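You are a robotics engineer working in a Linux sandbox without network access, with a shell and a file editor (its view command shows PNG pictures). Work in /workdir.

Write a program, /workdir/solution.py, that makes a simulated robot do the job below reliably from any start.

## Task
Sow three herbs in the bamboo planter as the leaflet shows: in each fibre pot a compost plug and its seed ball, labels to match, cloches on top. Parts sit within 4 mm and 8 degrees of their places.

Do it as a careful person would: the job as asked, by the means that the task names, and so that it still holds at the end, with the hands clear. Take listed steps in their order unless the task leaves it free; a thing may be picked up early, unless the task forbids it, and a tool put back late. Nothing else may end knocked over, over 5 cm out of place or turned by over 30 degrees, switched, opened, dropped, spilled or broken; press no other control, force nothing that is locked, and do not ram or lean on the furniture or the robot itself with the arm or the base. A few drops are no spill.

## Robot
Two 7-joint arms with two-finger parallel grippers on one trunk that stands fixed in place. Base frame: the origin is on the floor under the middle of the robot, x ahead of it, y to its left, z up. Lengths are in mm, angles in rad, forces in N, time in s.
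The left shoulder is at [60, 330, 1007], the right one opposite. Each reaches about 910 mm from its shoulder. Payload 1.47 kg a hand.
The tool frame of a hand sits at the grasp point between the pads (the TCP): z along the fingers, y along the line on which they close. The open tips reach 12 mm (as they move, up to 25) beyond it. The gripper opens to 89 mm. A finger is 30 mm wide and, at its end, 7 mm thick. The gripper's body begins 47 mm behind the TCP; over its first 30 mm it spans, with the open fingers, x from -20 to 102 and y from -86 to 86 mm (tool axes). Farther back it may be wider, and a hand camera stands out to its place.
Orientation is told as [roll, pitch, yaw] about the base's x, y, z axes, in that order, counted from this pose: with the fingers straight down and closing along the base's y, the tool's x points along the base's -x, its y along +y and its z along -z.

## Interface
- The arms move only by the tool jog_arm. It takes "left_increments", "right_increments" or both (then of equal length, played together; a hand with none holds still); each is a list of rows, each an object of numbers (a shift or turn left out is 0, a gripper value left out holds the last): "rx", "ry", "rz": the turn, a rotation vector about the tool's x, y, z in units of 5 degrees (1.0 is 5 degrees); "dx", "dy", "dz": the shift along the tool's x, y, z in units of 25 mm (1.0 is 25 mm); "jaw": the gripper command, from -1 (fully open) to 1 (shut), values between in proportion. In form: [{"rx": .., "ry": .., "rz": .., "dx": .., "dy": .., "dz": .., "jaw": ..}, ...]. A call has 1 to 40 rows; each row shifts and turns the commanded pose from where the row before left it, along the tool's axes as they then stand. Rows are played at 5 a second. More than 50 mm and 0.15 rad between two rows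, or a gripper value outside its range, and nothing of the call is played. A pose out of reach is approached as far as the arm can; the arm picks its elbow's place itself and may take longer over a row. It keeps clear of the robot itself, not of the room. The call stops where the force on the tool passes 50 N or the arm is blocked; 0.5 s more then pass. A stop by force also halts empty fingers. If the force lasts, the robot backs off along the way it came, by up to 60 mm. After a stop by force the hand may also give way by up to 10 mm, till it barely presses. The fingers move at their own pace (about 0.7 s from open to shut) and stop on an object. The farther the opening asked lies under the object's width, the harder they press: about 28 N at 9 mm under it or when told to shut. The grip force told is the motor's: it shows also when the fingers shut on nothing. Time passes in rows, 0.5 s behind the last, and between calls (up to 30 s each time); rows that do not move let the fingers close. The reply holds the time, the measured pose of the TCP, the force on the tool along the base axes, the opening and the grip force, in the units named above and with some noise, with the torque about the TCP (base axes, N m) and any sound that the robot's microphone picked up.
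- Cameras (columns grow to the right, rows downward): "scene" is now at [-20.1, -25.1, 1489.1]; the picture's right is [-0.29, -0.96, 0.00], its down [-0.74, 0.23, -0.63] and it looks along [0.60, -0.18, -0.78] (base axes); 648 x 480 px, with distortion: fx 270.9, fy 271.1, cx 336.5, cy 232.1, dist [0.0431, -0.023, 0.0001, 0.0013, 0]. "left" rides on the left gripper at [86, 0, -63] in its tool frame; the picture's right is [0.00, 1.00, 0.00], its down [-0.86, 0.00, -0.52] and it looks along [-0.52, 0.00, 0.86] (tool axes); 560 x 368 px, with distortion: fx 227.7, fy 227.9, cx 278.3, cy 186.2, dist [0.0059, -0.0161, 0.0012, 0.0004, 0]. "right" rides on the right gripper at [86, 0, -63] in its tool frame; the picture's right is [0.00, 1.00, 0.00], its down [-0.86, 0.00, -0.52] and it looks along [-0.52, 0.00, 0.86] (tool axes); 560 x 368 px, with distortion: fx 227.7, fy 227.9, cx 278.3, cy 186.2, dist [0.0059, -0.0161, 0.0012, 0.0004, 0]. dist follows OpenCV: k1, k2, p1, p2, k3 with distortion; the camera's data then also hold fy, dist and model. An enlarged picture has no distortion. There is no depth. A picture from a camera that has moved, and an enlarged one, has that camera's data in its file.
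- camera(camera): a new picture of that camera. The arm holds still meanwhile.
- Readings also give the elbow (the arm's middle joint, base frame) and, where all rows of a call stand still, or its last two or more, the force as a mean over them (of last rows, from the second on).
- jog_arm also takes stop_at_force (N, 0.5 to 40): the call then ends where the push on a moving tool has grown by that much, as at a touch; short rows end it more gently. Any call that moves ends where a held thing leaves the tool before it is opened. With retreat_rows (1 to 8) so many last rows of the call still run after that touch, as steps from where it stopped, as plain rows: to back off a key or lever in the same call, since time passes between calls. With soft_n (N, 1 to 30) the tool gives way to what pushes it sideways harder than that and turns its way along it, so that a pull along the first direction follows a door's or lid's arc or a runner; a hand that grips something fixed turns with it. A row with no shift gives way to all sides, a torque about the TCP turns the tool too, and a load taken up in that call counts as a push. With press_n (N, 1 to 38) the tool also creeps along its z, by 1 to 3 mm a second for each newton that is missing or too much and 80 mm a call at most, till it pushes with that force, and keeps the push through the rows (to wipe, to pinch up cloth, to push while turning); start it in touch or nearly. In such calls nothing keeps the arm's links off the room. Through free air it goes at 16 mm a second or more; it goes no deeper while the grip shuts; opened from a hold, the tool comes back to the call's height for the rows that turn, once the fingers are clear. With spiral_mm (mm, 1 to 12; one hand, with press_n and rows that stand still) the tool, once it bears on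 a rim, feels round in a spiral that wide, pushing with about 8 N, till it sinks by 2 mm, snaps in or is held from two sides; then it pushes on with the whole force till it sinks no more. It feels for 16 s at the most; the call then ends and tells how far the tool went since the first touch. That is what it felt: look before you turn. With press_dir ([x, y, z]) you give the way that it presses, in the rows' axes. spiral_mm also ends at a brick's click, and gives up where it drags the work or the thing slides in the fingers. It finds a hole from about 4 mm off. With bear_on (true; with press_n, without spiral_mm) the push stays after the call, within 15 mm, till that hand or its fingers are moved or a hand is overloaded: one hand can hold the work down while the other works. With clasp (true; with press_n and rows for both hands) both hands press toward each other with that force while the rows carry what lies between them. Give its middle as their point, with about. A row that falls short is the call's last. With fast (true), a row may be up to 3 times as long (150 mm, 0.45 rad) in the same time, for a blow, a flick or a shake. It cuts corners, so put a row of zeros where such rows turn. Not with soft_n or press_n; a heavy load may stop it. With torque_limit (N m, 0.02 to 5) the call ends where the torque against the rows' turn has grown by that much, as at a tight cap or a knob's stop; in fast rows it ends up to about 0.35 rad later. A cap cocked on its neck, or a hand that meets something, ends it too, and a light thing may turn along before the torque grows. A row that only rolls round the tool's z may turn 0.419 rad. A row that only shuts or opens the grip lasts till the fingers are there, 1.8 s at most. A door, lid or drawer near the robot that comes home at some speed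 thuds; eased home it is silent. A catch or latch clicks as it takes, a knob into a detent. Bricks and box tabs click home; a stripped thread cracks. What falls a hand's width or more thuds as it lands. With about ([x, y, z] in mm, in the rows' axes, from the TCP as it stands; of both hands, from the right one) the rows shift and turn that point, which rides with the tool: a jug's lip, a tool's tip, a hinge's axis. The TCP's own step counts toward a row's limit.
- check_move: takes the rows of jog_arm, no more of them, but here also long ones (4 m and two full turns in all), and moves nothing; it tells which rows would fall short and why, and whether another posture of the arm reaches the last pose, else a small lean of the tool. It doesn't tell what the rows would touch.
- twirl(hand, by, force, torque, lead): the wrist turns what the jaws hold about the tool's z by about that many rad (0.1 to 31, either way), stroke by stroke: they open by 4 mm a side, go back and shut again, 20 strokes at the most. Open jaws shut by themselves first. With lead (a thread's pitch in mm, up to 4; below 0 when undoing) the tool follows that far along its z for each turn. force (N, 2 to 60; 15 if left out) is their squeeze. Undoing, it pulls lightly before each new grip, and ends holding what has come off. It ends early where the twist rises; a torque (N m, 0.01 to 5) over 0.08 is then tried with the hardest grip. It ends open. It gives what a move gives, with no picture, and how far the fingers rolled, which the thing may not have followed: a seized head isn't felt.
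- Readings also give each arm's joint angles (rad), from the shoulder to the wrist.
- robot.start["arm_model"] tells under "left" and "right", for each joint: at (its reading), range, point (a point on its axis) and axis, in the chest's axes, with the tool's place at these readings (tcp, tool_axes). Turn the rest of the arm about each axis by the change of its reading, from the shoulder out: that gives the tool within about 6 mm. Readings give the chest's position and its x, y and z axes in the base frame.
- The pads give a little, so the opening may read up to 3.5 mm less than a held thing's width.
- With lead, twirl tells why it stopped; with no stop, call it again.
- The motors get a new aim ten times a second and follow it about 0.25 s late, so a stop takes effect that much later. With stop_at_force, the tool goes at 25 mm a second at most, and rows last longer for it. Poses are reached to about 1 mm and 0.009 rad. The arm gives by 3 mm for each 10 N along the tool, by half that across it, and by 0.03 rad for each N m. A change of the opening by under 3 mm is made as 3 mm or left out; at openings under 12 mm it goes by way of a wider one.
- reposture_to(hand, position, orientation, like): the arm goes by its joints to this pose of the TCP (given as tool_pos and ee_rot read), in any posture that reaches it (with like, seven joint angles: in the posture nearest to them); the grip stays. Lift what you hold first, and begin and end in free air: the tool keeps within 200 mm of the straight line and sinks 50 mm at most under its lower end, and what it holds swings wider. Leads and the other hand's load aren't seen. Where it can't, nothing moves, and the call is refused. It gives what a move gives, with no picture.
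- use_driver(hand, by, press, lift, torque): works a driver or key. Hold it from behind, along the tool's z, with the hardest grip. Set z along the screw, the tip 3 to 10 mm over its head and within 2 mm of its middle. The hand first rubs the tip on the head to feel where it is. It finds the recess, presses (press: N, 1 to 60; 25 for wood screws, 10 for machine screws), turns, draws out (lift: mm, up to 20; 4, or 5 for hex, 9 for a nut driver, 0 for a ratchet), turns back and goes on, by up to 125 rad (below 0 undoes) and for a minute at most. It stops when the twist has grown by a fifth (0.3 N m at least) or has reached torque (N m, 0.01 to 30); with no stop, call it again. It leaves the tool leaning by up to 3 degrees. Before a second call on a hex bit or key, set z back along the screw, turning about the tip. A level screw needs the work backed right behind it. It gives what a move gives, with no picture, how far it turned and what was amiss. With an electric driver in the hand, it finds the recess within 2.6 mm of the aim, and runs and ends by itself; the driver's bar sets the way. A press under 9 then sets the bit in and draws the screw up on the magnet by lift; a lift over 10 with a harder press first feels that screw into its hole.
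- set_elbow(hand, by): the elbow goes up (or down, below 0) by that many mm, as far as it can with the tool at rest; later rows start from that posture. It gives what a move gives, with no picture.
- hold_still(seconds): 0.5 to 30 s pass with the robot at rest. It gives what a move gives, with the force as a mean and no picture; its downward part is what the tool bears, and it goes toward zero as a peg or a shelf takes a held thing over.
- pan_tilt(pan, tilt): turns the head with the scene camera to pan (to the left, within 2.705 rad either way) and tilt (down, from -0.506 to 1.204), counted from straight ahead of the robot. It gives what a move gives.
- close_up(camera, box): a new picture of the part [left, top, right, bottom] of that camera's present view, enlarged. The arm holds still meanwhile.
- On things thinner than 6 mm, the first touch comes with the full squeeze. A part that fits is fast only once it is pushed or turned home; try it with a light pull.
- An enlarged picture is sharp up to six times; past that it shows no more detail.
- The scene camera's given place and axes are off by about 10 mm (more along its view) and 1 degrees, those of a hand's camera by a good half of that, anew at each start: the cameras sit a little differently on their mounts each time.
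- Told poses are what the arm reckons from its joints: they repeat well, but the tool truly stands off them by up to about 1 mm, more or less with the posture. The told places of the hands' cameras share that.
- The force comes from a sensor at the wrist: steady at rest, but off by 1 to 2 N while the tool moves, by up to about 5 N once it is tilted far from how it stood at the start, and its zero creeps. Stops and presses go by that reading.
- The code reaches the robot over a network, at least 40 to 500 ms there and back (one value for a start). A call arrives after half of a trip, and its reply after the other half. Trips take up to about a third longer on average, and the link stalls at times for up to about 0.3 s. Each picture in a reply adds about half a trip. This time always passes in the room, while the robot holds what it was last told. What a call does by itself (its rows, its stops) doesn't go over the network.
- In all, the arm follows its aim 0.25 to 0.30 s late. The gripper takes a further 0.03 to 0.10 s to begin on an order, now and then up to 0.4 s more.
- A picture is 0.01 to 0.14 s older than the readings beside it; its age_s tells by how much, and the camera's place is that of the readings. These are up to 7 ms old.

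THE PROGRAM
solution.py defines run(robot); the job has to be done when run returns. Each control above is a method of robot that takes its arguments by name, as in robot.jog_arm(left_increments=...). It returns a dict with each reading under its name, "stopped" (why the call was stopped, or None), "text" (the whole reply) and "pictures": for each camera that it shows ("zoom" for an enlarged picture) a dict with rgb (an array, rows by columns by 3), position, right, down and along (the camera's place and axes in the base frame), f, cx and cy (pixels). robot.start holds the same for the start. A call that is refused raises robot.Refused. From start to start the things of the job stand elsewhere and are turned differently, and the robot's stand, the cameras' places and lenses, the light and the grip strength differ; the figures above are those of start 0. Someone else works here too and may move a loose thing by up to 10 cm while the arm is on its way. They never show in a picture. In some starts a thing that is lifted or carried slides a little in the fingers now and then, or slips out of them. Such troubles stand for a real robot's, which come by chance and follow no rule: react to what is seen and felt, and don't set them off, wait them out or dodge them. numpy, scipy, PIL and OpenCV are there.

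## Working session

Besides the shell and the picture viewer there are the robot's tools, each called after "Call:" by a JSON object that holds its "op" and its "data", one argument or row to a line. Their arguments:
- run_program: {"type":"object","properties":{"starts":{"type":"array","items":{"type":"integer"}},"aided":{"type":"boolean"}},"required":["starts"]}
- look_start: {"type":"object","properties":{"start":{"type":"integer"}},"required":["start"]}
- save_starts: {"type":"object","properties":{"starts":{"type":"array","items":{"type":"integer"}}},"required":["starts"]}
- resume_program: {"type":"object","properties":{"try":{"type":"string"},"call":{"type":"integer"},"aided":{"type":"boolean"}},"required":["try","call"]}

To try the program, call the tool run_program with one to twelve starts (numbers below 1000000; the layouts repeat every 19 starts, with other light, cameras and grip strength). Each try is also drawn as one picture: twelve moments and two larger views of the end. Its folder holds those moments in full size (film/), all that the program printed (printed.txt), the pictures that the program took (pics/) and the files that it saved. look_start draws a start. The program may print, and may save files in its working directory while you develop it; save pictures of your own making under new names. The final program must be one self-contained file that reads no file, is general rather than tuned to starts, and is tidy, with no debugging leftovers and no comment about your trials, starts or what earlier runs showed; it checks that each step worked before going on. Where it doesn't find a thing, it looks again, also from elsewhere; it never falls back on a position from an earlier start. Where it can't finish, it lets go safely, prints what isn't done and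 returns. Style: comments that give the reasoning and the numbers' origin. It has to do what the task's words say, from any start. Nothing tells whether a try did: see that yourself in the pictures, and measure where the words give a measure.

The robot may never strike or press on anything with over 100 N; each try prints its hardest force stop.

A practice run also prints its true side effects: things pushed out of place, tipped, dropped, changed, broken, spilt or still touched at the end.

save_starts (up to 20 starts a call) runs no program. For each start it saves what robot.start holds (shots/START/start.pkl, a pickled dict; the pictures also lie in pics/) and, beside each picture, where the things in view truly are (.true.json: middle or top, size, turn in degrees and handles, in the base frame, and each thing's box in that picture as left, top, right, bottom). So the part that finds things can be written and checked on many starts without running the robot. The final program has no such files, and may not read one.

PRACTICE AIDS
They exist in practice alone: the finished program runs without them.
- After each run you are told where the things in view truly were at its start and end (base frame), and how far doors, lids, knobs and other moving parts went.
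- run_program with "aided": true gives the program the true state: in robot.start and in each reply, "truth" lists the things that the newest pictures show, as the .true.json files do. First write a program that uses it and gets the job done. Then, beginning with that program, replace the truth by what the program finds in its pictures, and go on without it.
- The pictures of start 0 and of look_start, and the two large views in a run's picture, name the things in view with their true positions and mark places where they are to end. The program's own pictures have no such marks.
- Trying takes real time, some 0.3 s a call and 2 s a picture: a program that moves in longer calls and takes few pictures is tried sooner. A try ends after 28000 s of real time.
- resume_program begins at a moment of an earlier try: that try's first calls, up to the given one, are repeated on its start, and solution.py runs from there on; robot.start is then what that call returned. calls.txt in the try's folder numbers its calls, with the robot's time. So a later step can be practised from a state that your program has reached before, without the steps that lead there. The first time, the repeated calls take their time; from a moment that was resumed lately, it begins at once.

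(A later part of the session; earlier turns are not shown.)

```bash
cd /workdir && ls && wc -l src/*.py debug.py && cat build.sh && cat src/a_head.py src/b_view.py
```

```text
aided1.py
aided2.py
base.py
build.sh
cal.pkl
debug.py
dl.py
ds.py
dv.py
lay.py
lib.py
m0.png
m1.png
m2.png
meas.py
mont.py
pics
runs
shots
show.py
solution.py
src
src_v1
start0
t_cal.py
t_find.py
t_geo.py
t_head.py
t_head2.py
t_hold.py
t_lab.py
t_leaf.py
t_rel.py
t_shape.py
t_slot.py
t_x.py
  204 src/a_head.py
  360 src/b_view.py
  224 src/c_parts.py
  127 src/d_arm.py
  524 src/e_job.py
   73 debug.py
 1512 total
cat src/[a-z]_*.py > solution.py
[ "$1" = dev ] && cat debug.py >> solution.py
python -c "import ast;ast.parse(open('solution.py').read())"; wc -l solution.py
"""Sow three herbs in the bamboo planter, in the leaflet's order: pots, compost plugs,
seed balls, labels, cloches.

The right arm does the work and the left one is parked.  The head camera gives a first
survey.  The hand camera, calibrated on the planter, measures each part just before it is
gripped, again in the hand over its place, and once more after it has been let go.
Lengths are in mm, forces in N, headings and pitches in degrees, in the base frame.
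"""
import copy
from dataclasses import dataclass, field

import cv2
import numpy as np
from scipy.ndimage import map_coordinates, maximum_filter
from scipy.optimize import least_squares
from scipy.spatial.transform import Rotation

UP = np.array([0.0, 0.0, 1.0])

# The planter in its own frame: origin in the middle of its top, x along it from the first
# herb to the last, y towards the label slots.  Sizes are taken from enlarged pictures.
PLANTER_HALF = np.array([138.0, 58.15])
PLANTER_HEIGHT = 34.0
STATIONS = (-88.0, 0.0, 88.0)
WELL_Y, WELL_RADIUS = -10.8, 25.6
SLOT_Y, SLOT_HALF = 46.15, np.array([8.8, 1.8])
TABLE_Z = 740.0  # for the head camera's survey; the hand camera then measures it

# The leaflet's board, 428 x 303 and leaning back by 31 degrees, from the middle of its foot.
LEAFLET = np.array([[-214.0, 0, 0], [214.0, 0, 0], [214.0, 156.0, 260.0], [-214.0, 156.0, 260.0]])


# ---------------------------------------------------------------------------- geometry

def turn(axis, degrees):
    return Rotation.from_euler(axis, degrees, degrees=True).as_matrix()


def unit(v):
    return v / np.linalg.norm(v, axis=-1, keepdims=True)


def wrap(degrees):
    return (degrees + 180.0) % 360.0 - 180.0


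def bearing(v):
    return float(np.degrees(np.arctan2(v[1], v[0])))


@dataclass
class Pose:
    """A place and a set of axes (the columns of R)."""
    p: np.ndarray
    R: np.ndarray = field(default_factory=lambda: np.eye(3))

    def __call__(self, points):
        return np.asarray(points, float) @ self.R.T + self.p

    def __matmul__(self, other):
        return Pose(self(other.p), self.R @ other.R)

    def inverse(self):
        return Pose(-self.R.T @ self.p, self.R.T)

    def shifted(self, by):
        return Pose(self.p + np.asarray(by, float), self.R)

    def nudged(self, step, pivot=(0.0, 0.0, 0.0)):
        """Shifted by step[:3] and turned by step[3:] (degrees) about a point of its own."""
        spin = Rotation.from_rotvec(step[3:], degrees=True).as_matrix()
        centre = self(pivot)
        return Pose(centre + step[:3] + spin @ (self.p - centre), spin @ self.R)

    @property
    def yaw(self):
        return bearing(self.R[:, 0])

    @property
    def tilt(self):
        return float(np.degrees(np.arccos(np.clip(self.R[2, 2], -1.0, 1.0))))


def upright(x, y, z, yaw=0.0):
    return Pose(np.array([x, y, z], float), turn("z", yaw))


def circle(radius, z, count=48, centre=(0.0, 0.0)):
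    a = np.linspace(0.0, 2 * np.pi, count, endpoint=False)
    return np.column_stack([centre[0] + radius * np.cos(a), centre[1] + radius * np.sin(a),
                            np.full(count, float(z))])


def lathe(*rings):
    """Points of a round body, from (radius, height) pairs."""
    return np.vstack([circle(radius, z) for radius, z in rings])


def rectangle(half, z=0.0, centre=(0.0, 0.0)):
    signs = np.array([[-1, -1], [1, -1], [1, 1], [-1, 1]])
    return np.column_stack([signs * half + centre, np.full(4, float(z))])


def box_corners(low, high):
    return np.array([[x, y, z] for x in (low[0], high[0]) for y in (low[1], high[1])
                     for z in (low[2], high[2])], float)


def trace(loop, spacing):
    """Evenly spread points on a closed polygon, and the direction of travel at each."""
    sides = np.roll(loop, -1, axis=0) - loop
    ends = np.cumsum(np.linalg.norm(sides, axis=1))
    count = max(8, int(ends[-1] / spacing))
    along = (np.arange(count) + 0.5) * ends[-1] / count
    side = np.searchsorted(ends, along)
    ahead = unit(sides[side])
    return loop[side] + sides[side] - ahead * (ends[side] - along)[:, None], ahead


# ---------------------------------------------------------------------------- the hand

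FULL_OPENING = 89.0
SHOULDER = np.array([60.0, -330.0, 1007.0])
FINGERS_DOWN = np.diag([-1.0, 1.0, -1.0])


def hand_axes(heading, pitch):
    """Fingers down, then leant by pitch towards the camera's side.  At heading 0 the
    camera is on the robot's side of the hand."""
    return turn("z", heading) @ turn("y", pitch) @ FINGERS_DOWN


def fingertip(opening):
    """How far the tips reach beyond the TCP: they swing on 55 mm links, from 12 mm when
    wide open to 25 mm at an opening of 18 mm."""
    return np.sqrt(55.0 ** 2 - (opening / 2 - 9.0) ** 2) - 30.0


def hand_boxes(opening):
    """The hand as boxes (low corner, high corner) in the tool frame; the first six are the
    fingers and their links.  Measured on pictures of the hand from the side."""
    tip, half = fingertip(opening), opening / 2
    elbow = 58.0 + 0.32 * opening
    boxes = []
    for near, far, wide, top, bottom in ((half, half + 7.0, 15.0, tip - 42.0, tip),
                                         (half, half + 14.0, 15.0, tip - 47.0, tip - 14.0),
                                         (half, elbow, 18.0, -90.0, tip - 45.0)):
        boxes.append(((-wide, near, top), (wide, far, bottom)))
        boxes.append(((-wide, -far, top), (wide, -near, bottom)))
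    boxes.append(((-22.0, -52.0, -77.0), (22.0, 52.0, -47.0)))     # body
    boxes.append(((-40.0, -52.0, -160.0), (40.0, 52.0, -77.0)))
    boxes.append(((20.0, -18.0, -110.0), (103.0, 18.0, -47.0)))    # camera and bracket
    boxes.append(((-52.0, -52.0, -290.0), (52.0, 52.0, -160.0)))   # wrist
    return boxes


def clearance(tool, boxes, points):
    """The least distance from boxes that ride with the tool to any of the points."""
    local = tool.inverse()(points)[:, None]
    low, high = np.array(boxes).transpose(1, 0, 2)
    return float(np.linalg.norm(np.maximum(np.maximum(low - local, local - high), 0), axis=2).min())


@dataclass
class Stance:
    """A pose of the hand with its fingers closing along a level line."""
    p: np.ndarray
    heading: float
    pitch: float = 0.0

    def __post_init__(self):
        # The last joint cannot swing the camera past the side of the shoulder.  Counting
        # headings from there makes each turn take the way round that is open.
        self.outward = bearing(self.p - SHOULDER)
        self.heading = self.outward + (self.heading - self.outward) % 360.0

    @classmethod
    def of(cls, pose):
        return cls(pose.p, bearing(pose.R[:, 1]) - 90.0,
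                   float(np.degrees(np.arctan2(pose.R[2, 0], -pose.R[2, 2]))))

    @property
    def pose(self):
        return Pose(self.p, hand_axes(self.heading, self.pitch))

    def raised(self, by):
        return Stance(self.p + by * UP, self.heading, self.pitch)

    def spare_reach(self):
        """How much farther the arm could stretch.  From the arm's model: 649 mm from the
        shoulder to a wrist joint that lies 247 mm behind the TCP and 76 mm off its axis."""
        if abs(self.heading - self.outward - 180.0) > 150.0:
            return -np.inf
        axis = self.pose.R[:, 2]
        wrist = self.p - 247.0 * axis - SHOULDER
        along = wrist @ axis
        return 649.0 - np.hypot(along, np.linalg.norm(wrist - along * axis) - 76.0)

    def steps_to(self, goal, pace):
        """Stances on the straight way, at most pace mm and 7 degrees apart."""
        shift, swing, tip = goal.p - self.p, goal.heading - self.heading, goal.pitch - self.pitch
        count = int(max(np.linalg.norm(shift) / pace, np.hypot(swing, tip) / 7.0)) + 1
        return [Stance(self.p + t * shift, self.heading + t * swing, self.pitch + t * tip)
                for t in np.arange(1, count + 1) / count]


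# ---------------------------------------------------------------------------- pictures

class View:
    """A picture together with its camera."""

    def __init__(self, picture, mount=None, gains=1.0):
        self.rgb = picture["rgb"].astype(np.float32) * np.asarray(gains, np.float32)
        axes = np.column_stack([picture["right"], picture["down"], picture["along"]])
        self.told = Pose(np.array(picture["position"], float),
                         Rotation.from_matrix(axes).as_matrix())
        self.camera = self.told if mount is None else self.told @ mount
        self.focal = np.array([picture["f"], picture.get("fy", picture["f"])], float)
        self.centre = np.array([picture["cx"], picture["cy"]], float)
        self.distortion = np.array(picture.get("dist", np.zeros(5)), float)
        self.size = np.array(self.rgb.shape[1::-1])
        self.free = np.ones(self.rgb.shape[:2], np.float32)  # 0 where something hides the view
        self.maps = {}

    def rebalance(self, gains):
        self.rgb, self.maps = self.rgb * np.asarray(gains, np.float32), {}

    def project(self, points):
        local = (np.asarray(points, float) - self.camera.p) @ self.camera.R
        depth = np.maximum(local[..., 2], 1.0)
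        x, y = local[..., 0] / depth, local[..., 1] / depth
        k1, k2, p1, p2, k3 = self.distortion
        r2 = np.minimum(x * x + y * y, 2.5)  # the lens model holds only inside the picture
        k = 1 + r2 * (k1 + r2 * (k2 + r2 * k3))
        return self.centre + self.focal * np.stack(
            [x * k + 2 * p1 * x * y + p2 * (r2 + 2 * x * x),
             y * k + p1 * (r2 + 2 * y * y) + 2 * p2 * x * y], axis=-1)

    def scale(self, point):
        """Pixels to the millimetre at that point."""
        return self.focal[0] / max((point - self.camera.p) @ self.camera.R[:, 2], 20.0)

    def hide(self, points, margin=2.0):
        """Rule out the part of the picture that a convex body covers, margin mm wider."""
        local = (points - self.camera.p) @ self.camera.R
        if local[:, 2].min() < 5.0:
            return
        hull = cv2.convexHull(np.clip(self.project(points), -2e4, 2e4).round().astype(np.int32))
        cv2.fillConvexPoly(self.free, hull, 0.0)
        if margin > 0:
            width = max(1, int(2 * margin * self.scale(points.mean(axis=0))))
            cv2.polylines(self.free, [hull], True, 0.0, width)

    def without(self, bodies):
        """The same picture with those bodies ruled out as well."""
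        view = copy.copy(self)
        view.free = self.free.copy()
        for points in bodies:
            view.hide(points)
        return view

    def map(self, feature):
        if feature not in self.maps:
            self.maps[feature] = feature(cv2.GaussianBlur(self.rgb, (0, 0), 0.7))
        return self.maps[feature]

    @staticmethod
    def sample(image, pixels):
        """The image at those pixels, 0 outside it."""
        at = [pixels[..., 1], pixels[..., 0]]
        if image.ndim == 2:
            return map_coordinates(image, at, order=1)
        return np.stack([map_coordinates(image[..., c], at, order=1)
                         for c in range(image.shape[2])], axis=-1)

    def sees(self, points):
        return self.sample(self.free, self.project(points)) > 0.99

    def plan(self, image, middle, half, cell):
        """The image redrawn on the level square round middle, and the place of each cell."""
        steps = np.arange(-half, half + cell / 2, cell)
        x, y = np.meshgrid(steps, steps)
        places = middle + np.stack([x, y, np.zeros_like(x)], axis=-1)
        pixels = np.clip(self.project(places), -1e4, 1e4).astype(np.float32)
        return cv2.remap(image, pixels[..., 0], pixels[..., 1], cv2.INTER_LINEAR), places


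# Feature maps: each is high on its part and low round it.  All but the first are ratios or
# logarithms, so that shade and exposure drop out.  The constants keep the grain of dark
# areas down.

def ratio(rgb, a, b):
    return (rgb[..., a] - rgb[..., b]) / (rgb[..., a] + rgb[..., b] + 12.0)


def bamboo(rgb):
    return (rgb[..., 0] - rgb[..., 2]) / 120.0


def bright(rgb):
    return np.log(rgb + 10.0)


def paper(rgb):
    return np.log(rgb.min(axis=2) + 10.0)


def light(rgb):
    return np.log(rgb.mean(axis=2) + 10.0)


def dark(rgb):
    return -light(rgb)


def glass(rgb):
    return ratio(rgb, 2, 0)


def fibre(rgb):
    """The pots' tan lies between the table's grey (ratio 0.1) and the bamboo (0.43)."""
    return -np.abs(ratio(rgb, 0, 2) - 0.29)


def red(rgb):
    return np.maximum(ratio(rgb, 0, 1) - 0.5 * np.abs(ratio(rgb, 1, 2)) - 0.05, 0)


def yellow(rgb):
    """Yellow paint has red and green nearly level (ratio 0.07); bamboo has 0.14 or more."""
    return np.maximum(ratio(rgb, 1, 2) - 2.0 * np.abs(ratio(rgb, 0, 1) - 0.05) - 0.1, 0)


def blue(rgb):
    return np.maximum(glass(rgb) + 0.1, 0)


def green(rgb):
    return np.maximum(np.minimum(ratio(rgb, 1, 0), ratio(rgb, 1, 2)), 0)


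HERBS = (red, yellow, blue)  # basil, dill, parsley: the leaflet's order from left to right


# ---------------------------------------------------------------------------- outlines

@dataclass
class Edge:
    """Points of a part's outline, in the part's frame.  Seen from the camera, the side that
    is high in the feature map lies to the left of the direction of travel."""
    points: np.ndarray
    ahead: np.ndarray
    feature: object
    contrast: float  # the least step in the map that counts as this edge

    def where(self, keep):
        return Edge(self.points[keep], self.ahead[keep], self.feature, self.contrast)


def silhouette(view, pose, body, feature, contrast, spacing=2.0, behind=None):
    """The outline of a convex body, without what the convex body "behind" covers."""
    def hull(points):
        return cv2.convexHull(view.project(pose(points)).astype(np.float32), clockwise=True,
                              returnPoints=False).ravel()

    edge = Edge(*trace(body[hull(body)], spacing), feature, contrast)
    if behind is None:
        return edge
    cover = view.project(pose(behind[hull(behind)])).astype(np.float32)
    return edge.where(np.array([cv2.pointPolygonTest(cover, tuple(pixel), False) < 0
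                                for pixel in view.project(pose(edge.points))]))


@dataclass
class Fit:
    pose: Pose
    match: float  # share of the outline in view that was found where the pose puts it
    seen: float   # share of the outline that is in view


def search_edge(view, edge, pose, reach):
    """Look across the outline, reach mm to either side, for the step that belongs to it."""
    points = pose(edge.points)
    pixels = view.project(points)
    ahead = view.project(points + 0.1 * edge.ahead @ pose.R.T) - pixels
    outward = unit(np.column_stack([-ahead[:, 1], ahead[:, 0]]) + 1e-12)
    scale = view.scale(points.mean(axis=0))
    span = max(reach * scale, 2.0)
    pace = max(0.5, span / 24)
    gap = int(round(max(1.5, 0.3 * scale) / pace)) or 1
    count = int(span / pace) + gap + 1
    offsets = np.arange(-count, count + 1) * pace
    lines = pixels[:, None] + offsets[:, None] * outward[:, None]
    profile = view.sample(view.map(edge.feature), lines)
    drop = profile[:, :-2 * gap] - profile[:, 2 * gap:]
    if drop.ndim == 3:
        drop = drop.max(axis=2)
    free = view.sample(view.free, lines) > 0.99
    drop *= free[:, :-2 * gap] & free[:, 2 * gap:]
    offsets = offsets[gap:-gap]
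    peak = (drop[:, 1:-1] >= drop[:, :-2]) & (drop[:, 1:-1] >= drop[:, 2:])
    # Of several steps prefer the near one, so that a neighbour's edge does not capture it.
    merit = peak * np.minimum(drop[:, 1:-1], 4 * edge.contrast) \
        * np.exp(-0.7 * (offsets[1:-1] / span) ** 2)
    best = merit.argmax(axis=1) + 1
    rows = np.arange(len(best))
    before, at, after = (drop[rows, best + k] for k in (-1, 0, 1))
    fine = 0.5 * (before - after) / np.minimum(before - 2 * at + after, -1e-6)
    found = pixels + (offsets[best] + np.clip(fine, -1, 1) * pace)[:, None] * outward
    seen = free[:, count - gap] & free[:, count + gap]
    return found, outward / scale, seen & (at > edge.contrast) & (merit.max(axis=1) > 0), seen


def fit_outline(views, outline, start, moves, reaches, slack=0.8, pivot=(0.0, 0.0, 0.0)):
    """Move a part until its outline lies on the edges in the pictures.

    outline(view, pose) lists the part's edges.  The rows of moves are the shifts and turns
    that are allowed (see Pose.nudged), each as large as it is expected to be at most.
    The search narrows through reaches; an edge within slack mm counts as a match.
    """
    moves = np.asarray(moves, float)
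    amounts = np.zeros(len(moves))
    for reach in reaches:
        pose = start.nudged(amounts @ moves, pivot)
        edges = [(view, edge) for view in views for edge in outline(view, pose) if len(edge.points)]
        if not edges:
            return Fit(pose, 0.0, 0.0)
        found, normals, good, seen = (np.concatenate(column) for column in zip(
            *[search_edge(view, edge, pose, reach) for view, edge in edges]))
        if good.sum() < 6:
            return Fit(pose, 0.0, float(seen.mean()))

        def misses(values):
            moved = start.nudged(values @ moves, pivot)
            pixels = np.vstack([view.project(moved(edge.points)) for view, edge in edges])
            return ((pixels - found) * normals).sum(axis=1)[good]

        for spread in (0.6, 0.3, 0.15):  # Gauss-Newton, trusting outliers less each time
            miss = misses(amounts)
            slopes = np.column_stack([(misses(amounts + 1e-4 * e) - miss) / 1e-4
                                      for e in np.eye(len(moves))])
            weights = 1.0 / (1.0 + (miss / max(spread * reach, 0.3 * slack)) ** 2) ** 2
            weighted = slopes.T * weights
            amounts = amounts - np.linalg.solve(weighted @ slopes + np.eye(len(moves)),
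                                                weighted @ miss + amounts)
    slack = max(slack, 1.1 / views[0].scale(start.p))  # never finer than a pixel
    match = (np.abs(misses(amounts)) < slack).sum() / max(seen.sum(), 1)
    return Fit(start.nudged(amounts @ moves, pivot), float(match), float(seen.mean()))


def freedom(x=0.0, y=0.0, z=0.0, lean=0.0, yaw=0.0):
    """Moves for fit_outline along and about the base's axes."""
    sizes = np.array([x, y, z, lean, lean, yaw])
    return np.diag(sizes)[sizes > 0]


# ---------------------------------------------------------------------------- the planter

def planter_outline(empty_wells):
    border = Edge(*trace(rectangle(PLANTER_HALF), 4.0), bamboo, 0.10)
    holes = [Edge(*trace(rectangle(SLOT_HALF, 0, (x, SLOT_Y))[::-1], 1.0), bamboo, 0.10)
             for x in STATIONS]
    if empty_wells:
        holes += [Edge(*trace(circle(WELL_RADIUS, 0, 96, (x, WELL_Y))[::-1], 3.0), bamboo, 0.10)
                  for x in STATIONS]

    def outline(view, pose):
        # A side that shows as a narrow strip would be taken for a part of the top.
        eye = pose.inverse()(view.camera.p)
        strip = ((eye - border.points) * np.cross(border.ahead, UP)).sum(axis=1) \
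            * PLANTER_HEIGHT / eye[2]
        return [border.where((strip < 0.0) | (strip > 5.0))] + holes

    return outline


def find_planter(view, middle, half, empty_wells=True):
    """Search the level square round middle for the planter's top; its fit, or None."""
    cell = 4.0
    image, places = view.plan(np.clip(view.map(bamboo), 0, 1) * view.free, middle, half, cell)
    steps = np.arange(-44, 45) * cell
    x, y = np.meshgrid(steps, steps)
    guesses = []
    for yaw in range(0, 360, 5):
        local = np.stack([x, y, 0 * x], axis=-1) @ turn("z", yaw)
        outside = (np.abs(local[..., :2]) - PLANTER_HALF).max(axis=-1)
        top = outside < 0
        for station in STATIONS:
            top &= np.hypot(local[..., 0] - station, local[..., 1] - WELL_Y) > WELL_RADIUS
        rest = ~top & (outside < 20.0)
        score = cv2.filter2D(image, -1, (top / top.sum() - rest / rest.sum()).astype(np.float32),
                             borderType=cv2.BORDER_CONSTANT)
        guesses.append((score.max(), upright(*places.reshape(-1, 3)[score.argmax()], yaw)))
    fits = []
    for _, guess in sorted(guesses, key=lambda g: -g[0])[:3]:
        for flip in (0.0, 180.0):  # only the slots and the wells' offset tell its front
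            fits.append(fit_outline([view], planter_outline(empty_wells),
                                    upright(*guess.p, guess.yaw + flip),
                                    freedom(30, 30, 15, 2, 15), (14, 10, 6, 3, 1.5)))
    best = max(fits, key=lambda fit: fit.match)
    return best if best.match > 0.55 and best.seen > 0.4 else None


def white_balance(view, planter):
    """Gains that bring the bamboo to its usual colour, which takes out a camera's cast."""
    spots = planter([[x, y, 0] for x in np.arange(-130, 131, 5) for y in (-52, -44, 24, 32, 40)])
    colour = np.median(view.sample(view.rgb, view.project(spots[view.sees(spots)])), axis=0)
    gains = np.array([190.0, 141.0, 73.0]) / colour
    return gains / gains[1]


def solve_mount(sightings):
    """How the hand camera really sits, from (told camera pose, planter as seen from that
    camera) pairs: the mount that makes all of them show one level planter.
    Returns the mount, the planter and each sighting's misfit."""
    corners = rectangle(PLANTER_HALF)
    first = sightings[0][0] @ sightings[0][1]

    def unpack(v):
        return Pose(v[:3], Rotation.from_rotvec(v[3:6], degrees=True).as_matrix()), upright(*v[6:])

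    def misfits(v):
        mount, planter = unpack(v)
        return np.array([(told @ mount @ seen)(corners) - planter(corners)
                         for told, seen in sightings])

    # The mount is off by some 6 mm and 0.6 degrees, a told pose by some 0.6 mm.
    v = least_squares(lambda v: np.r_[misfits(v).ravel() / 0.6, v[:3] / 6.0, v[3:6] / 0.6],
                      np.r_[np.zeros(6), first.p, first.yaw], loss="soft_l1", f_scale=2.0).x
    return (*unpack(v), np.linalg.norm(misfits(v), axis=2).mean(axis=1))


def read_herbs(view, planter):
    """The herbs' colours from station to station, from the dots on the planter's front.
    None if this picture does not show them."""
    x, z = np.meshgrid(np.arange(-44.0, 44.0), np.arange(-26.0, -8.0))
    amounts = np.zeros((3, 3))
    for i, station in enumerate(STATIONS):
        front = planter(np.stack([x + station, 0 * x - PLANTER_HALF[1], z], axis=-1))
        for j, colour in enumerate(HERBS):
            amounts[i, j] = (view.sample(view.map(colour), view.project(front)) > 0.2).sum()
    order = amounts.argmax(axis=0)
    if len(set(order)) < 3 or amounts.max(axis=0).min() < 40:  # a dot covers some 150 mm2
        return None
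    return [HERBS[j] for j in np.argsort(order)]


def find_leaflet(view, planter):
    """The leaflet, which stands somewhere behind the planter and faces about the same way."""
    points, ahead = trace(LEAFLET, 25.0)
    inward = np.cross(unit(np.cross(*np.diff(LEAFLET[:3], axis=0))), ahead)
    image = cv2.GaussianBlur(cv2.dilate(view.map(paper), np.ones((3, 3))), (0, 0), 1.5)
    x, y = np.meshgrid(np.arange(-280, 281, 10), np.arange(40, 360, 10))
    feet = planter(np.stack([x, y, 0 * x - PLANTER_HEIGHT], axis=-1)).reshape(-1, 1, 3)
    guesses = []
    for yaw in planter.yaw + np.arange(-48, 49, 3):
        inside, outside = (view.sample(image, view.project(
            feet + (points + step * inward) @ turn("z", yaw).T)) for step in (9.0, -14.0))
        score = np.clip(inside - outside, -0.3, 0.3).mean(axis=1)
        guesses.append((score.max(), upright(*feet[score.argmax(), 0], yaw)))
    border = [Edge(*trace(LEAFLET, 8.0), paper, 0.12)]
    fit = fit_outline([view], lambda view, pose: border, max(guesses, key=lambda g: g[0])[1],
                      freedom(20, 20, yaw=10), (20, 12, 6, 4), slack=4.0)
    return fit.pose if fit.match > 0.5 else None
```

```bash
cd /workdir && cat src/c_parts.py
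```

```text
# ---------------------------------------------------------------------------- the parts

STRAIGHT = 8.0  # up to this tilt, the task counts a part as upright


class Part:
    """A part of the kit.  Its frame starts in the middle of its foot, with z up its axis.
    The shapes were fitted to enlarged pictures of the parts."""
    name = ""
    body = None       # points whose convex hull holds the part
    stand = 0.0       # height of its foot over the table, as the kit is laid out
    marks = ()        # (feature, height, inner and outer radius) of rings that stand out
    least_mark = 0.0  # how clearly they do so at the least
    least_match = 0.6
    toppled = None    # on its side: (feature, a point's height on its axis, its radius there)

    seat = (WELL_Y, 0.0)  # y and z of its foot in the planter's frame, once in place
    buried = 0.0          # so much of it is out of sight there
    entry = 0.0           # from this height over the seat on, something surrounds it
    drop = 0.0            # it is let go this high over the seat

    jaws = ()        # openings: to come down round it, to hold it, to let it go
    width = 0.0      # where it is gripped
    pinch = 0.0      # height of the fingertips on it
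    room = 1.0       # how much lower a corner of pitched fingers may reach

    def __init__(self, colour=None, pose=None):
        self.colour, self.pose = colour, pose
        self.station = None  # index of the station that it sits at
        self.held = False
        self.sunk = 0.0      # so much of it, from the foot up, is out of sight now

    def __str__(self):
        return f"{self.colour.__name__} {self.name}" if self.colour else self.name

    @property
    def height(self):
        return self.body[:, 2].max()

    @property
    def middle(self):
        return self.pose([0.0, 0.0, self.height / 2])

    def edges(self, view, pose):
        raise NotImplementedError

    def outline(self, view, pose):
        return [edge.where(edge.points[:, 2] >= self.sunk) for edge in self.edges(view, pose)]

    def fit(self, views, start, moves, reach, pivot=None):
        """Fit it near start, searching reach mm wide at first and 1 mm at last."""
        reaches = np.geomspace(reach, 1.0, 2 + int(np.log2(reach) * 1.3))
        return fit_outline(views, self.outline, start, moves, reaches,
                           pivot=(0.0, 0.0, self.sunk if pivot is None else pivot))

    def locate(self, views, start, reach):
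        """Fit it where it rests, at about the height and the tilt of start."""
        return self.fit(views, start, freedom(10, 10, 0.5, yaw=10), reach)

    def headings(self, pose):
        """Headings of the hand at which the fingers fit it."""
        if pose.tilt > STRAIGHT:
            return np.array([0.0, 180.0]) + bearing(pose.R[:, 2])
        return np.arange(0.0, 360.0, 15.0)

    def straightened(self):
        """Its pose once the fingers have closed on it, which takes out a slight lean."""
        if self.pose.tilt > STRAIGHT:
            return self.pose
        return upright(*self.pose([0.0, 0.0, self.pinch]) - self.pinch * UP, self.pose.yaw)

    def grip(self, pitch):
        """Its pose in the tool frame when it is taken upright at that pitch.  Its axis runs
        through the middle of the fingertips, or nearer to their low corner if that would
        reach too deep."""
        aside = np.sign(pitch) * min(0.0, self.room / (abs(np.sin(np.radians(pitch))) + 1e-6) - 15)
        axes = hand_axes(0.0, pitch).T
        return Pose(np.array([aside, 0.0, fingertip(self.width)]) - self.pinch * axes[:, 2], axes)


class Pot(Part):
    name = "fibre pot"
    wall, rim = lathe((19.8, 0), (28.8, 56)), lathe((31.7, 57.4), (31.2, 59.0))
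    body = np.vstack([wall, rim])
    marks, least_mark = ((light, 58.5, 29.0, 32.0),), 0.10
    toppled = (fibre, 34.0, 26.0)
    seat, buried, entry = (WELL_Y, -26.0), 34.0, 26.0
    # The pot gives 1 mm to the newton and cracks under a full squeeze: this holds with 5 N.
    jaws, width, pinch, room = (78.0, 53.0, 70.0), 55.0, 42.0, 8.0

    def edges(self, view, pose):
        oval = np.array([1.0, self.width / 62.0 if self.held else 1.0, 1.0])
        wall, rim = self.wall * oval, self.rim * oval
        lip = Edge(*trace(circle(29.5, 59.0, 96)[::-1] * oval, 2.0), bright, 0.2)
        eye = pose.inverse()(view.camera.p)
        # The lip shows against the shaded inside only on the camera's side.
        return [silhouette(view, pose, rim, bright, 0.12, behind=wall),
                silhouette(view, pose, wall, bright, 0.10, behind=rim),
                lip.where((lip.points[:, :2] @ eye[:2] > 0) & (eye[2] > self.height))]


class Plug(Part):
    name = "compost plug"
    body = lathe((15.1, 0), (22.5, 40.8), (21.0, 43))
    marks, least_mark = ((dark, 26.0, 0.0, 22.0),), 0.35
    toppled = (dark, 24.0, 19.0)
    # The fingers do not fit into the pot beside it: they stop 1 mm over the rim.
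    seat, buried, entry, drop = (WELL_Y, -23.0), 36.0, 55.0, 19.0
    jaws, width, pinch = (60.0, 40.0, 52.0), 44.0, 37.0

    def edges(self, view, pose):
        eye = pose.inverse()(view.camera.p)
        shape = silhouette(view, pose, self.body, dark, 0.2)
        if self.sunk:  # in the pot, a black gap borders it on the camera's side
            shape = shape.where(shape.points[:, :2] @ eye[:2] < 0)
        hole = Edge(*trace(circle(10.4, 41.0, 96), 1.5), dark, 0.15)
        return [shape, hole] if eye[2] > 80.0 else [shape]


class Ball(Part):
    name = "seed ball"
    body = lathe(*[(9 * np.sin(a), 9 - 9 * np.cos(a)) for a in np.linspace(0.01, np.pi, 13)])
    stand, least_mark, least_match = 12.0, 0.15, 0.8
    # The fingers stop 1 mm over the plug, and the ball falls into its hollow.
    seat, buried, entry, drop = (WELL_Y, 8.0), 8.0, 24.0, 8.0
    jaws, width, pinch = (34.0, 13.0, 24.0), 17.0, 5.0

    @property
    def marks(self):
        return ((self.colour, 9.0, 0.0, 9.0),)

    def edges(self, view, pose):
        return [silhouette(view, pose, self.body, self.colour, 0.05, 1.0)]


class Label(Part):
    name = "label"
    body = np.array([[x, y, z] for y in (-1.1, 1.1) for x, z in
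                     [(8 * np.cos(a), 85 + 8 * np.sin(a)) for a in np.linspace(0, np.pi, 9)]
                     + [(side, z) for side in (-8, 8) for z in (9, 35, 60)] + [(-2.5, 0), (2.5, 0)]])
    stand, least_mark = 8.0, 0.06
    seat, buried, entry = (SLOT_Y, -26.0), 24.0, 26.0
    jaws, width, pinch, room = (20.0, 0.0, 16.0), 2.0, 73.0, 15.0

    def __init__(self, colour=None, pose=None):
        super().__init__(colour, pose)
        self.sunk = self.buried  # the holder's slots are as deep as the planter's

    @property
    def marks(self):
        return [(self.colour, z, 0.0, 4.0) for z in (30.0, 45.0, 70.0, 88.0)]

    def edges(self, view, pose):
        return [silhouette(view, pose, self.body, self.colour, 0.04, 1.0)]

    def locate(self, views, start, reach):
        return max((self.fit(views, upright(*start.p, yaw), freedom(10, 10, 0.5, 2, 20), reach)
                    for yaw in range(0, 180, 30)), key=lambda fit: fit.match)

    def headings(self, pose):
        return np.array([0.0, 180.0]) + pose.yaw  # by its faces, which are printed alike


class Cloche(Part):
    name = "cloche"
    knob = lathe((8.8, 65.6), (8.8, 79.2), (7.8, 80))
    dome = lathe((39.1, 0), *[(37.7 * np.cos(a), 31.6 + 34.2 * np.sin(a))
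                              for a in np.radians(np.arange(0, 80, 10))])
    body = np.vstack([knob, dome])
    marks, least_mark = ((green, 72.0, 0.0, 10.0),), 0.06
    entry = 32.0
    jaws, width, pinch, room = (44.0, 10.0, 40.0), 17.0, 67.0, 1.0

    def edges(self, view, pose):
        return [silhouette(view, pose, self.knob, green, 0.05, 1.0),
                silhouette(view, pose, self.dome, glass, 0.025, 3.0, behind=self.knob)]


def find_marks(view, marks, least, middle, half):
    """The places in the level square round middle over which those marks stand out best."""
    cell = max(half / 200.0, 1.0)
    score = 0.0
    for feature, z, inner, outer in marks:
        image, places = view.plan(view.map(feature), middle + z * UP, half, cell)
        free = view.plan(view.free, middle + z * UP, half, cell)[0]
        steps = np.arange(-int((outer + 8) / cell), int((outer + 8) / cell) + 1) * cell
        r = np.hypot(*np.meshgrid(steps, steps))
        means, shown = [], 1.0
        for area in ((r >= inner) & (r <= outer),
                     (np.abs(r - outer - 5) <= 3) | (np.abs(r - inner + 5) <= 3)):
            kernel = (area / area.sum()).astype(np.float32)
            share = cv2.filter2D(free, -1, kernel)
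            means.append(cv2.filter2D(image * free, -1, kernel) / np.maximum(share, 0.01))
            shown = shown * (share > 0.6)
        score = score + shown * (means[0] - means[1]) / len(marks)
    peaks = np.argwhere((score == maximum_filter(score, int(24 / cell))) & (score > least))
    return [np.r_[places[row, column, :2], middle[2]]
            for row, column in sorted(peaks, key=lambda peak: -score[tuple(peak)])[:8]]


def find_standing(view, part, middle, half):
    """Fits of parts like this one that stand in the level square round middle."""
    fits = [part.locate([view], upright(*place), 8.0)
            for place in find_marks(view, part.marks, part.least_mark, middle, half)]
    return [fit for fit in fits if fit.match > part.least_match and fit.seen > 0.5]


def find_fallen(views, part, middle, half):
    """The same for a part that may also lean, lie on its side, or rest somewhat higher or
    lower than middle.  Pictures from two places tell its height."""
    starts = [part.locate(views[:1], upright(*place), 8.0).pose
              for place in find_marks(views[0], part.marks, part.least_mark, middle, half)]
    if part.toppled:
        feature, along, radius = part.toppled
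        for place in find_marks(views[0], [(feature, radius, 0.0, radius)], 0.03, middle, half)[:4]:
            for direction in range(0, 360, 45):
                axes = turn("z", direction) @ turn("y", 79.0)  # both taper by 11 degrees
                starts.append(Pose(place + radius * UP - along * axes[:, 2], axes))
    lean = 0.0 if isinstance(part, Ball) else 10.0
    fits = [part.fit(views, start, freedom(10, 10, 10, lean, 2 * lean), 12.0, part.height / 2)
            for start in starts]
    return [fit for fit in fits if fit.match > part.least_match and fit.seen > 0.5]
```

```bash
cd /workdir && cat src/d_arm.py debug.py
```

```text
# ---------------------------------------------------------------------------- the robot

class Setback(Exception):
    """A step did not work; the job may go on after a new look."""


def read_pose(reply, hand):
    return Pose(np.array(reply[f"{hand}_tool_pos"], float),
                Rotation.from_euler("xyz", reply[f"{hand}_ee_rot"]).as_matrix() @ FINGERS_DOWN)


def rows_through(start, poses):
    """Rows for jog_arm, in its units of 25 mm and 5 degrees."""
    rows = []
    for before, pose in zip([start] + poses, poses):
        step = before.inverse() @ pose
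        values = np.r_[step.p / 25.0, Rotation.from_matrix(step.R).as_rotvec(degrees=True) / 5.0]
        rows.append(dict(zip(("dx", "dy", "dz", "rx", "ry", "rz"), values.tolist())))
    return rows


class Arm:
    """The right arm, its gripper and its camera."""

    def __init__(self, robot):
        self.robot = robot
        self.read(robot.start)
        self.aim = self.tool
        self.lens = View(robot.start["pictures"]["right"])
        self.camera_in_tool = self.tool.inverse() @ self.lens.told
        self.mount, self.gains = None, 1.0  # set by the calibration
        self.load, self.grip = None, None   # the part in the hand and its pose there
        self.source = None                  # the stance at which it was taken

    def read(self, reply):
        self.tool = read_pose(reply, "right")
        self.opening, self.squeeze = reply["right_grip_width"], reply["right_grip_force"]
        return reply.get("stopped")

    @property
    def stance(self):
        return Stance.of(self.tool)

    def take_home_posture(self):
        """Elbow up and wrist unflipped, off to the right where the head sees past the arm.
        From this posture all of the table is reached without a change of branch."""
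        self.read(self.robot.reposture_to(
            hand="right", position=[400.0, -560.0, 1100.0], orientation=[0.0, 0.0, 1.05],
            like=[-1.0, -0.2, 0.4, 1.9, 0.1, 1.5, 1.5]))
        self.aim = self.tool

    def set_jaws(self, opening):
        if abs(opening - self.opening) > 1.0:
            self.read(self.robot.jog_arm(
                right_increments=[{"jaw": float(1.0 - 2.0 * opening / FULL_OPENING)}]))

    def holds_something(self):
        """Empty fingers reach the opening asked without force, or shut on each other."""
        return self.squeeze > 1.5 and self.opening > 1.0

    def move(self, *goals, pace=40.0, touch=None):
        """Go straight from goal to goal and come to rest.  With touch, stop at that force.
        Returns whether the way was free."""
        poses = [step.pose for start, goal in zip((self.stance,) + goals, goals)
                 for step in start.steps_to(goal, pace)]
        poses += poses[-1:] * 2
        limit = {} if touch is None else {"stop_at_force": touch}
        while poses:
            # Rows go on from the last aim.  The joints stick within some 0.6 mm of it, so
            # only half of the last miss is made up for: all of it would set them hunting.
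            miss = self.aim.inverse() @ self.tool
            half = Rotation.from_rotvec(Rotation.from_matrix(miss.R).as_rotvec() / 2).as_matrix()
            rows = rows_through(self.aim @ Pose(miss.p / 2, half), poses[:40])
            stopped = self.read(self.robot.jog_arm(right_increments=rows, **limit))
            self.aim = poses[:40][-1]
            if stopped or np.linalg.norm(self.aim.p - self.tool.p) > 15.0:
                self.aim = self.tool
            if self.load and not self.holds_something():
                raise Setback(f"the {self.load} slipped out of the fingers")
            if stopped:
                return False
            poses = poses[40:]
        return True

    def settle_at(self, goal, within=1.0, point=(0.0, 0.0, 0.0), along=np.eye(3)):
        """Bring a point of the tool to where it is at goal, to within so much along those
        directions."""
        for _ in range(6):
            miss = goal.pose(point) - self.tool(point)
            if np.linalg.norm(along @ miss) < within and np.linalg.norm(miss) < 1.5:
                return
            if not self.move(goal):
                raise Setback("the hand was stopped on its way")
        if np.linalg.norm(goal.p - self.tool.p) > 3.0:
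            raise Setback("the hand did not get to its place")

    def look(self, at=None, span=None):
        """A picture from the hand: all of its view, or span mm of it round a point."""
        if at is None:
            picture = self.robot.camera(camera="right")["pictures"]["right"]
        else:
            self.lens.camera = self.tool @ self.camera_in_tool @ (self.mount or Pose(np.zeros(3)))
            picture = close_up(self.robot, "right", self.lens, at, span)
        view = View(picture, self.mount, self.gains)
        self.tool = view.told @ self.camera_in_tool.inverse()
        for box in hand_boxes(self.opening)[:6]:
            view.hide(self.tool(box_corners(*box)), 2.0 if self.mount else 7.0)
        return view


def close_up(robot, camera, view, at, span):
    """An enlarged picture of what lies within span mm round a point of that camera's view."""
    size = view.size * np.clip(span * view.scale(at) / view.size[0], 1 / 6, 1.0)
    corner = np.clip(view.project(at) - size / 2, 0, view.size - size)
    box = [int(v) for v in np.r_[corner, corner + size]]
    return robot.close_up(camera=camera, box=box)["pictures"]["zoom"]


def park_left_arm(robot):
    """Straight out to its own side, at a height where nothing stands."""
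    start = read_pose(robot.start, "left")
    goal = np.array([400.0, 330.0, 1100.0])
    count = int(np.linalg.norm(goal - start.p) / 40.0) + 1
    poses = [start.shifted((goal - start.p) * (i + 1) / count) for i in range(count)]
    robot.jog_arm(left_increments=rows_through(start, poses))


# ---- development layer (not part of the final program)
import pickle as _pickle, time as _time, traceback as _tb, builtins as _b
np.set_printoptions(precision=2, suppress=True, linewidth=200)
_LOG=open('log.txt','w'); _S={'n':0,'calls':0,'truth':[],'t':0,'tag':''}
def _log(*a): _LOG.write(f"[{_S['calls']} {_S['t']:.0f}s] "+' '.join(str(x) for x in a)+'\n'); _LOG.flush()
def print(*a): _log('PRINT',*a); _b.print(*a)
class _R:
    def __init__(s,r): s.r=r; s.start=r.start; s.Refused=r.Refused
    def __getattr__(s,k):
        f=getattr(s.r,k)
        def g(**kw):
            assert _S['calls']<900,'dev cap'
            rep=f(**kw); _S['calls']+=1; _S['t']=rep.get('time',_S['t'])
            if rep.get('truth'): _S['truth']=rep['truth']
            if k in('camera','close_up'):
                pic=dict(list(rep['pictures'].values())[0]); pic['png']=cv2.imencode('.png',pic.pop('rgb')[...,::-1])[1]; _S['n']+=1
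                w=_S['w']; a=w.arm; P=lambda p:None if p is None else (p.p,p.R)
                _pickle.dump(dict(pic=pic,cam=kw['camera'],truth=rep.get('truth'),pose=P(a.tool),width=a.opening,mount=P(a.mount),gains=a.gains,grip=P(a.grip) if a.load else None,planter=P(w.table.planter) if w.table else None,leaflet=P(w.table.leaflet) if w.table else None,
                    parts=[(type(p).__name__,p.colour and p.colour.__name__,P(p.pose),p.station,p.sunk,p is a.load) for p in w.table.parts] if w.table else []),open(f"{_S['n']:03d}_{_S['tag']}.pkl",'wb'))
            else:
                ex=[l[:160] for l in rep['text'].split('\n') if not l.startswith(('left','right','time','chest','head'))]
                if ex: _log('   reply',ex,rep.get('right_tool_pos'),rep.get('right_force'),rep.get('right_grip_width'))
                _S['rep']=rep
            return rep
        return g
def _wrap(cls,name,post):
    f=getattr(cls,name)
    def g(self,*a,**k):
        old=_S['tag']
        if name in('line_up','inspect'): _S['tag']=f"{type(a[0]).__name__}{a[1]}_{name}"
        if name=='take': _S['tag']=f"{type(a[0]).__name__}_take"
        if name in('search','survey'): _S['tag']=name
        try: r=f(self,*a,**k); post(self,r,*a,**k)
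        finally: _S['tag']=old
        return r
    setattr(cls,name,g)
def _truth(key,near):
    T=[t for t in _S['truth'] if key in t['name']]
    if not T: return ''
    t=min(T,key=lambda t:np.linalg.norm(near-t['centre'])); return f"| est-true {near-t['centre']} tilt {t['tilt']}"
def _mv(s,r,*goals,**k):
    g=goals[-1]; e=s.tool.p-g.p; w=Rotation.from_matrix(s.tool.R@g.pose.R.T).as_rotvec(degrees=True); rep=_S['rep']
    _log('  move',g.p.round(1),round(g.heading),round(g.pitch,1),'top',round(max(x.p[2] for x in goals)),k,'err',e.round(1),w.round(1),'q',np.round(rep['right_joint angles'],1),'F',rep['right_force'],s.opening,s.squeeze,'' if r else 'STOPPED')
_wrap(Arm,'move',_mv)
_wrap(Arm,'set_jaws',lambda s,r,o:_log('  jaws',o,s.opening,s.squeeze))
_pf=Part.fit
def _fit(s,view,start,moves,reach,pivot=None):
    f=_pf(s,view,start,moves,reach,pivot)
    if s.pose is not None and (not isinstance(s,Label) or pivot or 'inspect' in _S['tag']): _log('  fit',_S['n'],s,f'm {f.match:.2f} seen {f.seen:.2f} d',(f.pose.p-start.p)@_S['w'].table.planter.R,f'tilt {f.pose.tilt:.1f}',_truth(s.name,f.pose([0,0,s.height/2])))
    return f
Part.fit=_fit
_wrap(Label,'locate',lambda s,f,v,p,r:s.pose is not None and _log('  fit',_S['n'],s,f'm {f.match:.2f} d',f.pose.p-p.p,f'tilt {f.pose.tilt:.1f} yaw {f.pose.yaw:.1f}',_truth(s.name,f.pose([0,0,s.height/2]))))
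_wrap(Table,'move_planter',lambda s,r,*a:_log('  planter',s.planter.p,round(s.planter.yaw,2)))
_wrap(Table,'notice_stray',lambda s,r,*a:_log('STRAY',r,*([s.parts[-1],s.parts[-1].pose.p,round(s.parts[-1].pose.tilt),s.parts[-1].station,_truth(s.parts[-1].name,s.parts[-1].middle)] if r else [])))
_wrap(Sower,'survey',lambda s,r:_log('SURVEY',len(s.table.parts),s.table.planter.p,round(s.table.planter.yaw,1),'mount',s.arm.mount.p,Rotation.from_matrix(s.arm.mount.R).as_rotvec(degrees=True),[h.__name__ for h in s.table.herbs],s.table.leaflet and s.table.leaflet.p,[(str(p),p.pose.p.round().tolist()) for p in s.table.parts]))
_sm=solve_mount
def solve_mount(x):
    r=_sm(x); _log('misfit',r[2]); return r
_wrap(Sower,'search',lambda s,r,*a:None)
_wrap(Sower,'plan',lambda s,r,p,st:_log('PLAN',p,st,p.pose.p.round(),*(['pitch',round(np.degrees(np.arctan2(r[0].R[0,2],-r[0].R[2,2]))),round(r[1]),round(r[2])] if r else ['none'])))
_wrap(Sower,'take',lambda s,r,*a:None)
_wrap(Sower,'line_up',lambda s,r,*a:None)
_wrap(Sower,'inspect',lambda s,r,p,st:_log('INSPECT',p,st,round(s.table.miss(p,st),2),(s.table.seat(p,st).inverse()(p.middle))[:2],round(p.pose.tilt,1)))
_init=Sower.__init__
def _i(s,r): _S['w']=s; _init(s,r)
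Sower.__init__=_i
_run=run
def run(robot):
    try: _run(_R(robot))
    except Exception: _log(_tb.format_exc()); raise
    _log('END cpu',_time.process_time())
```

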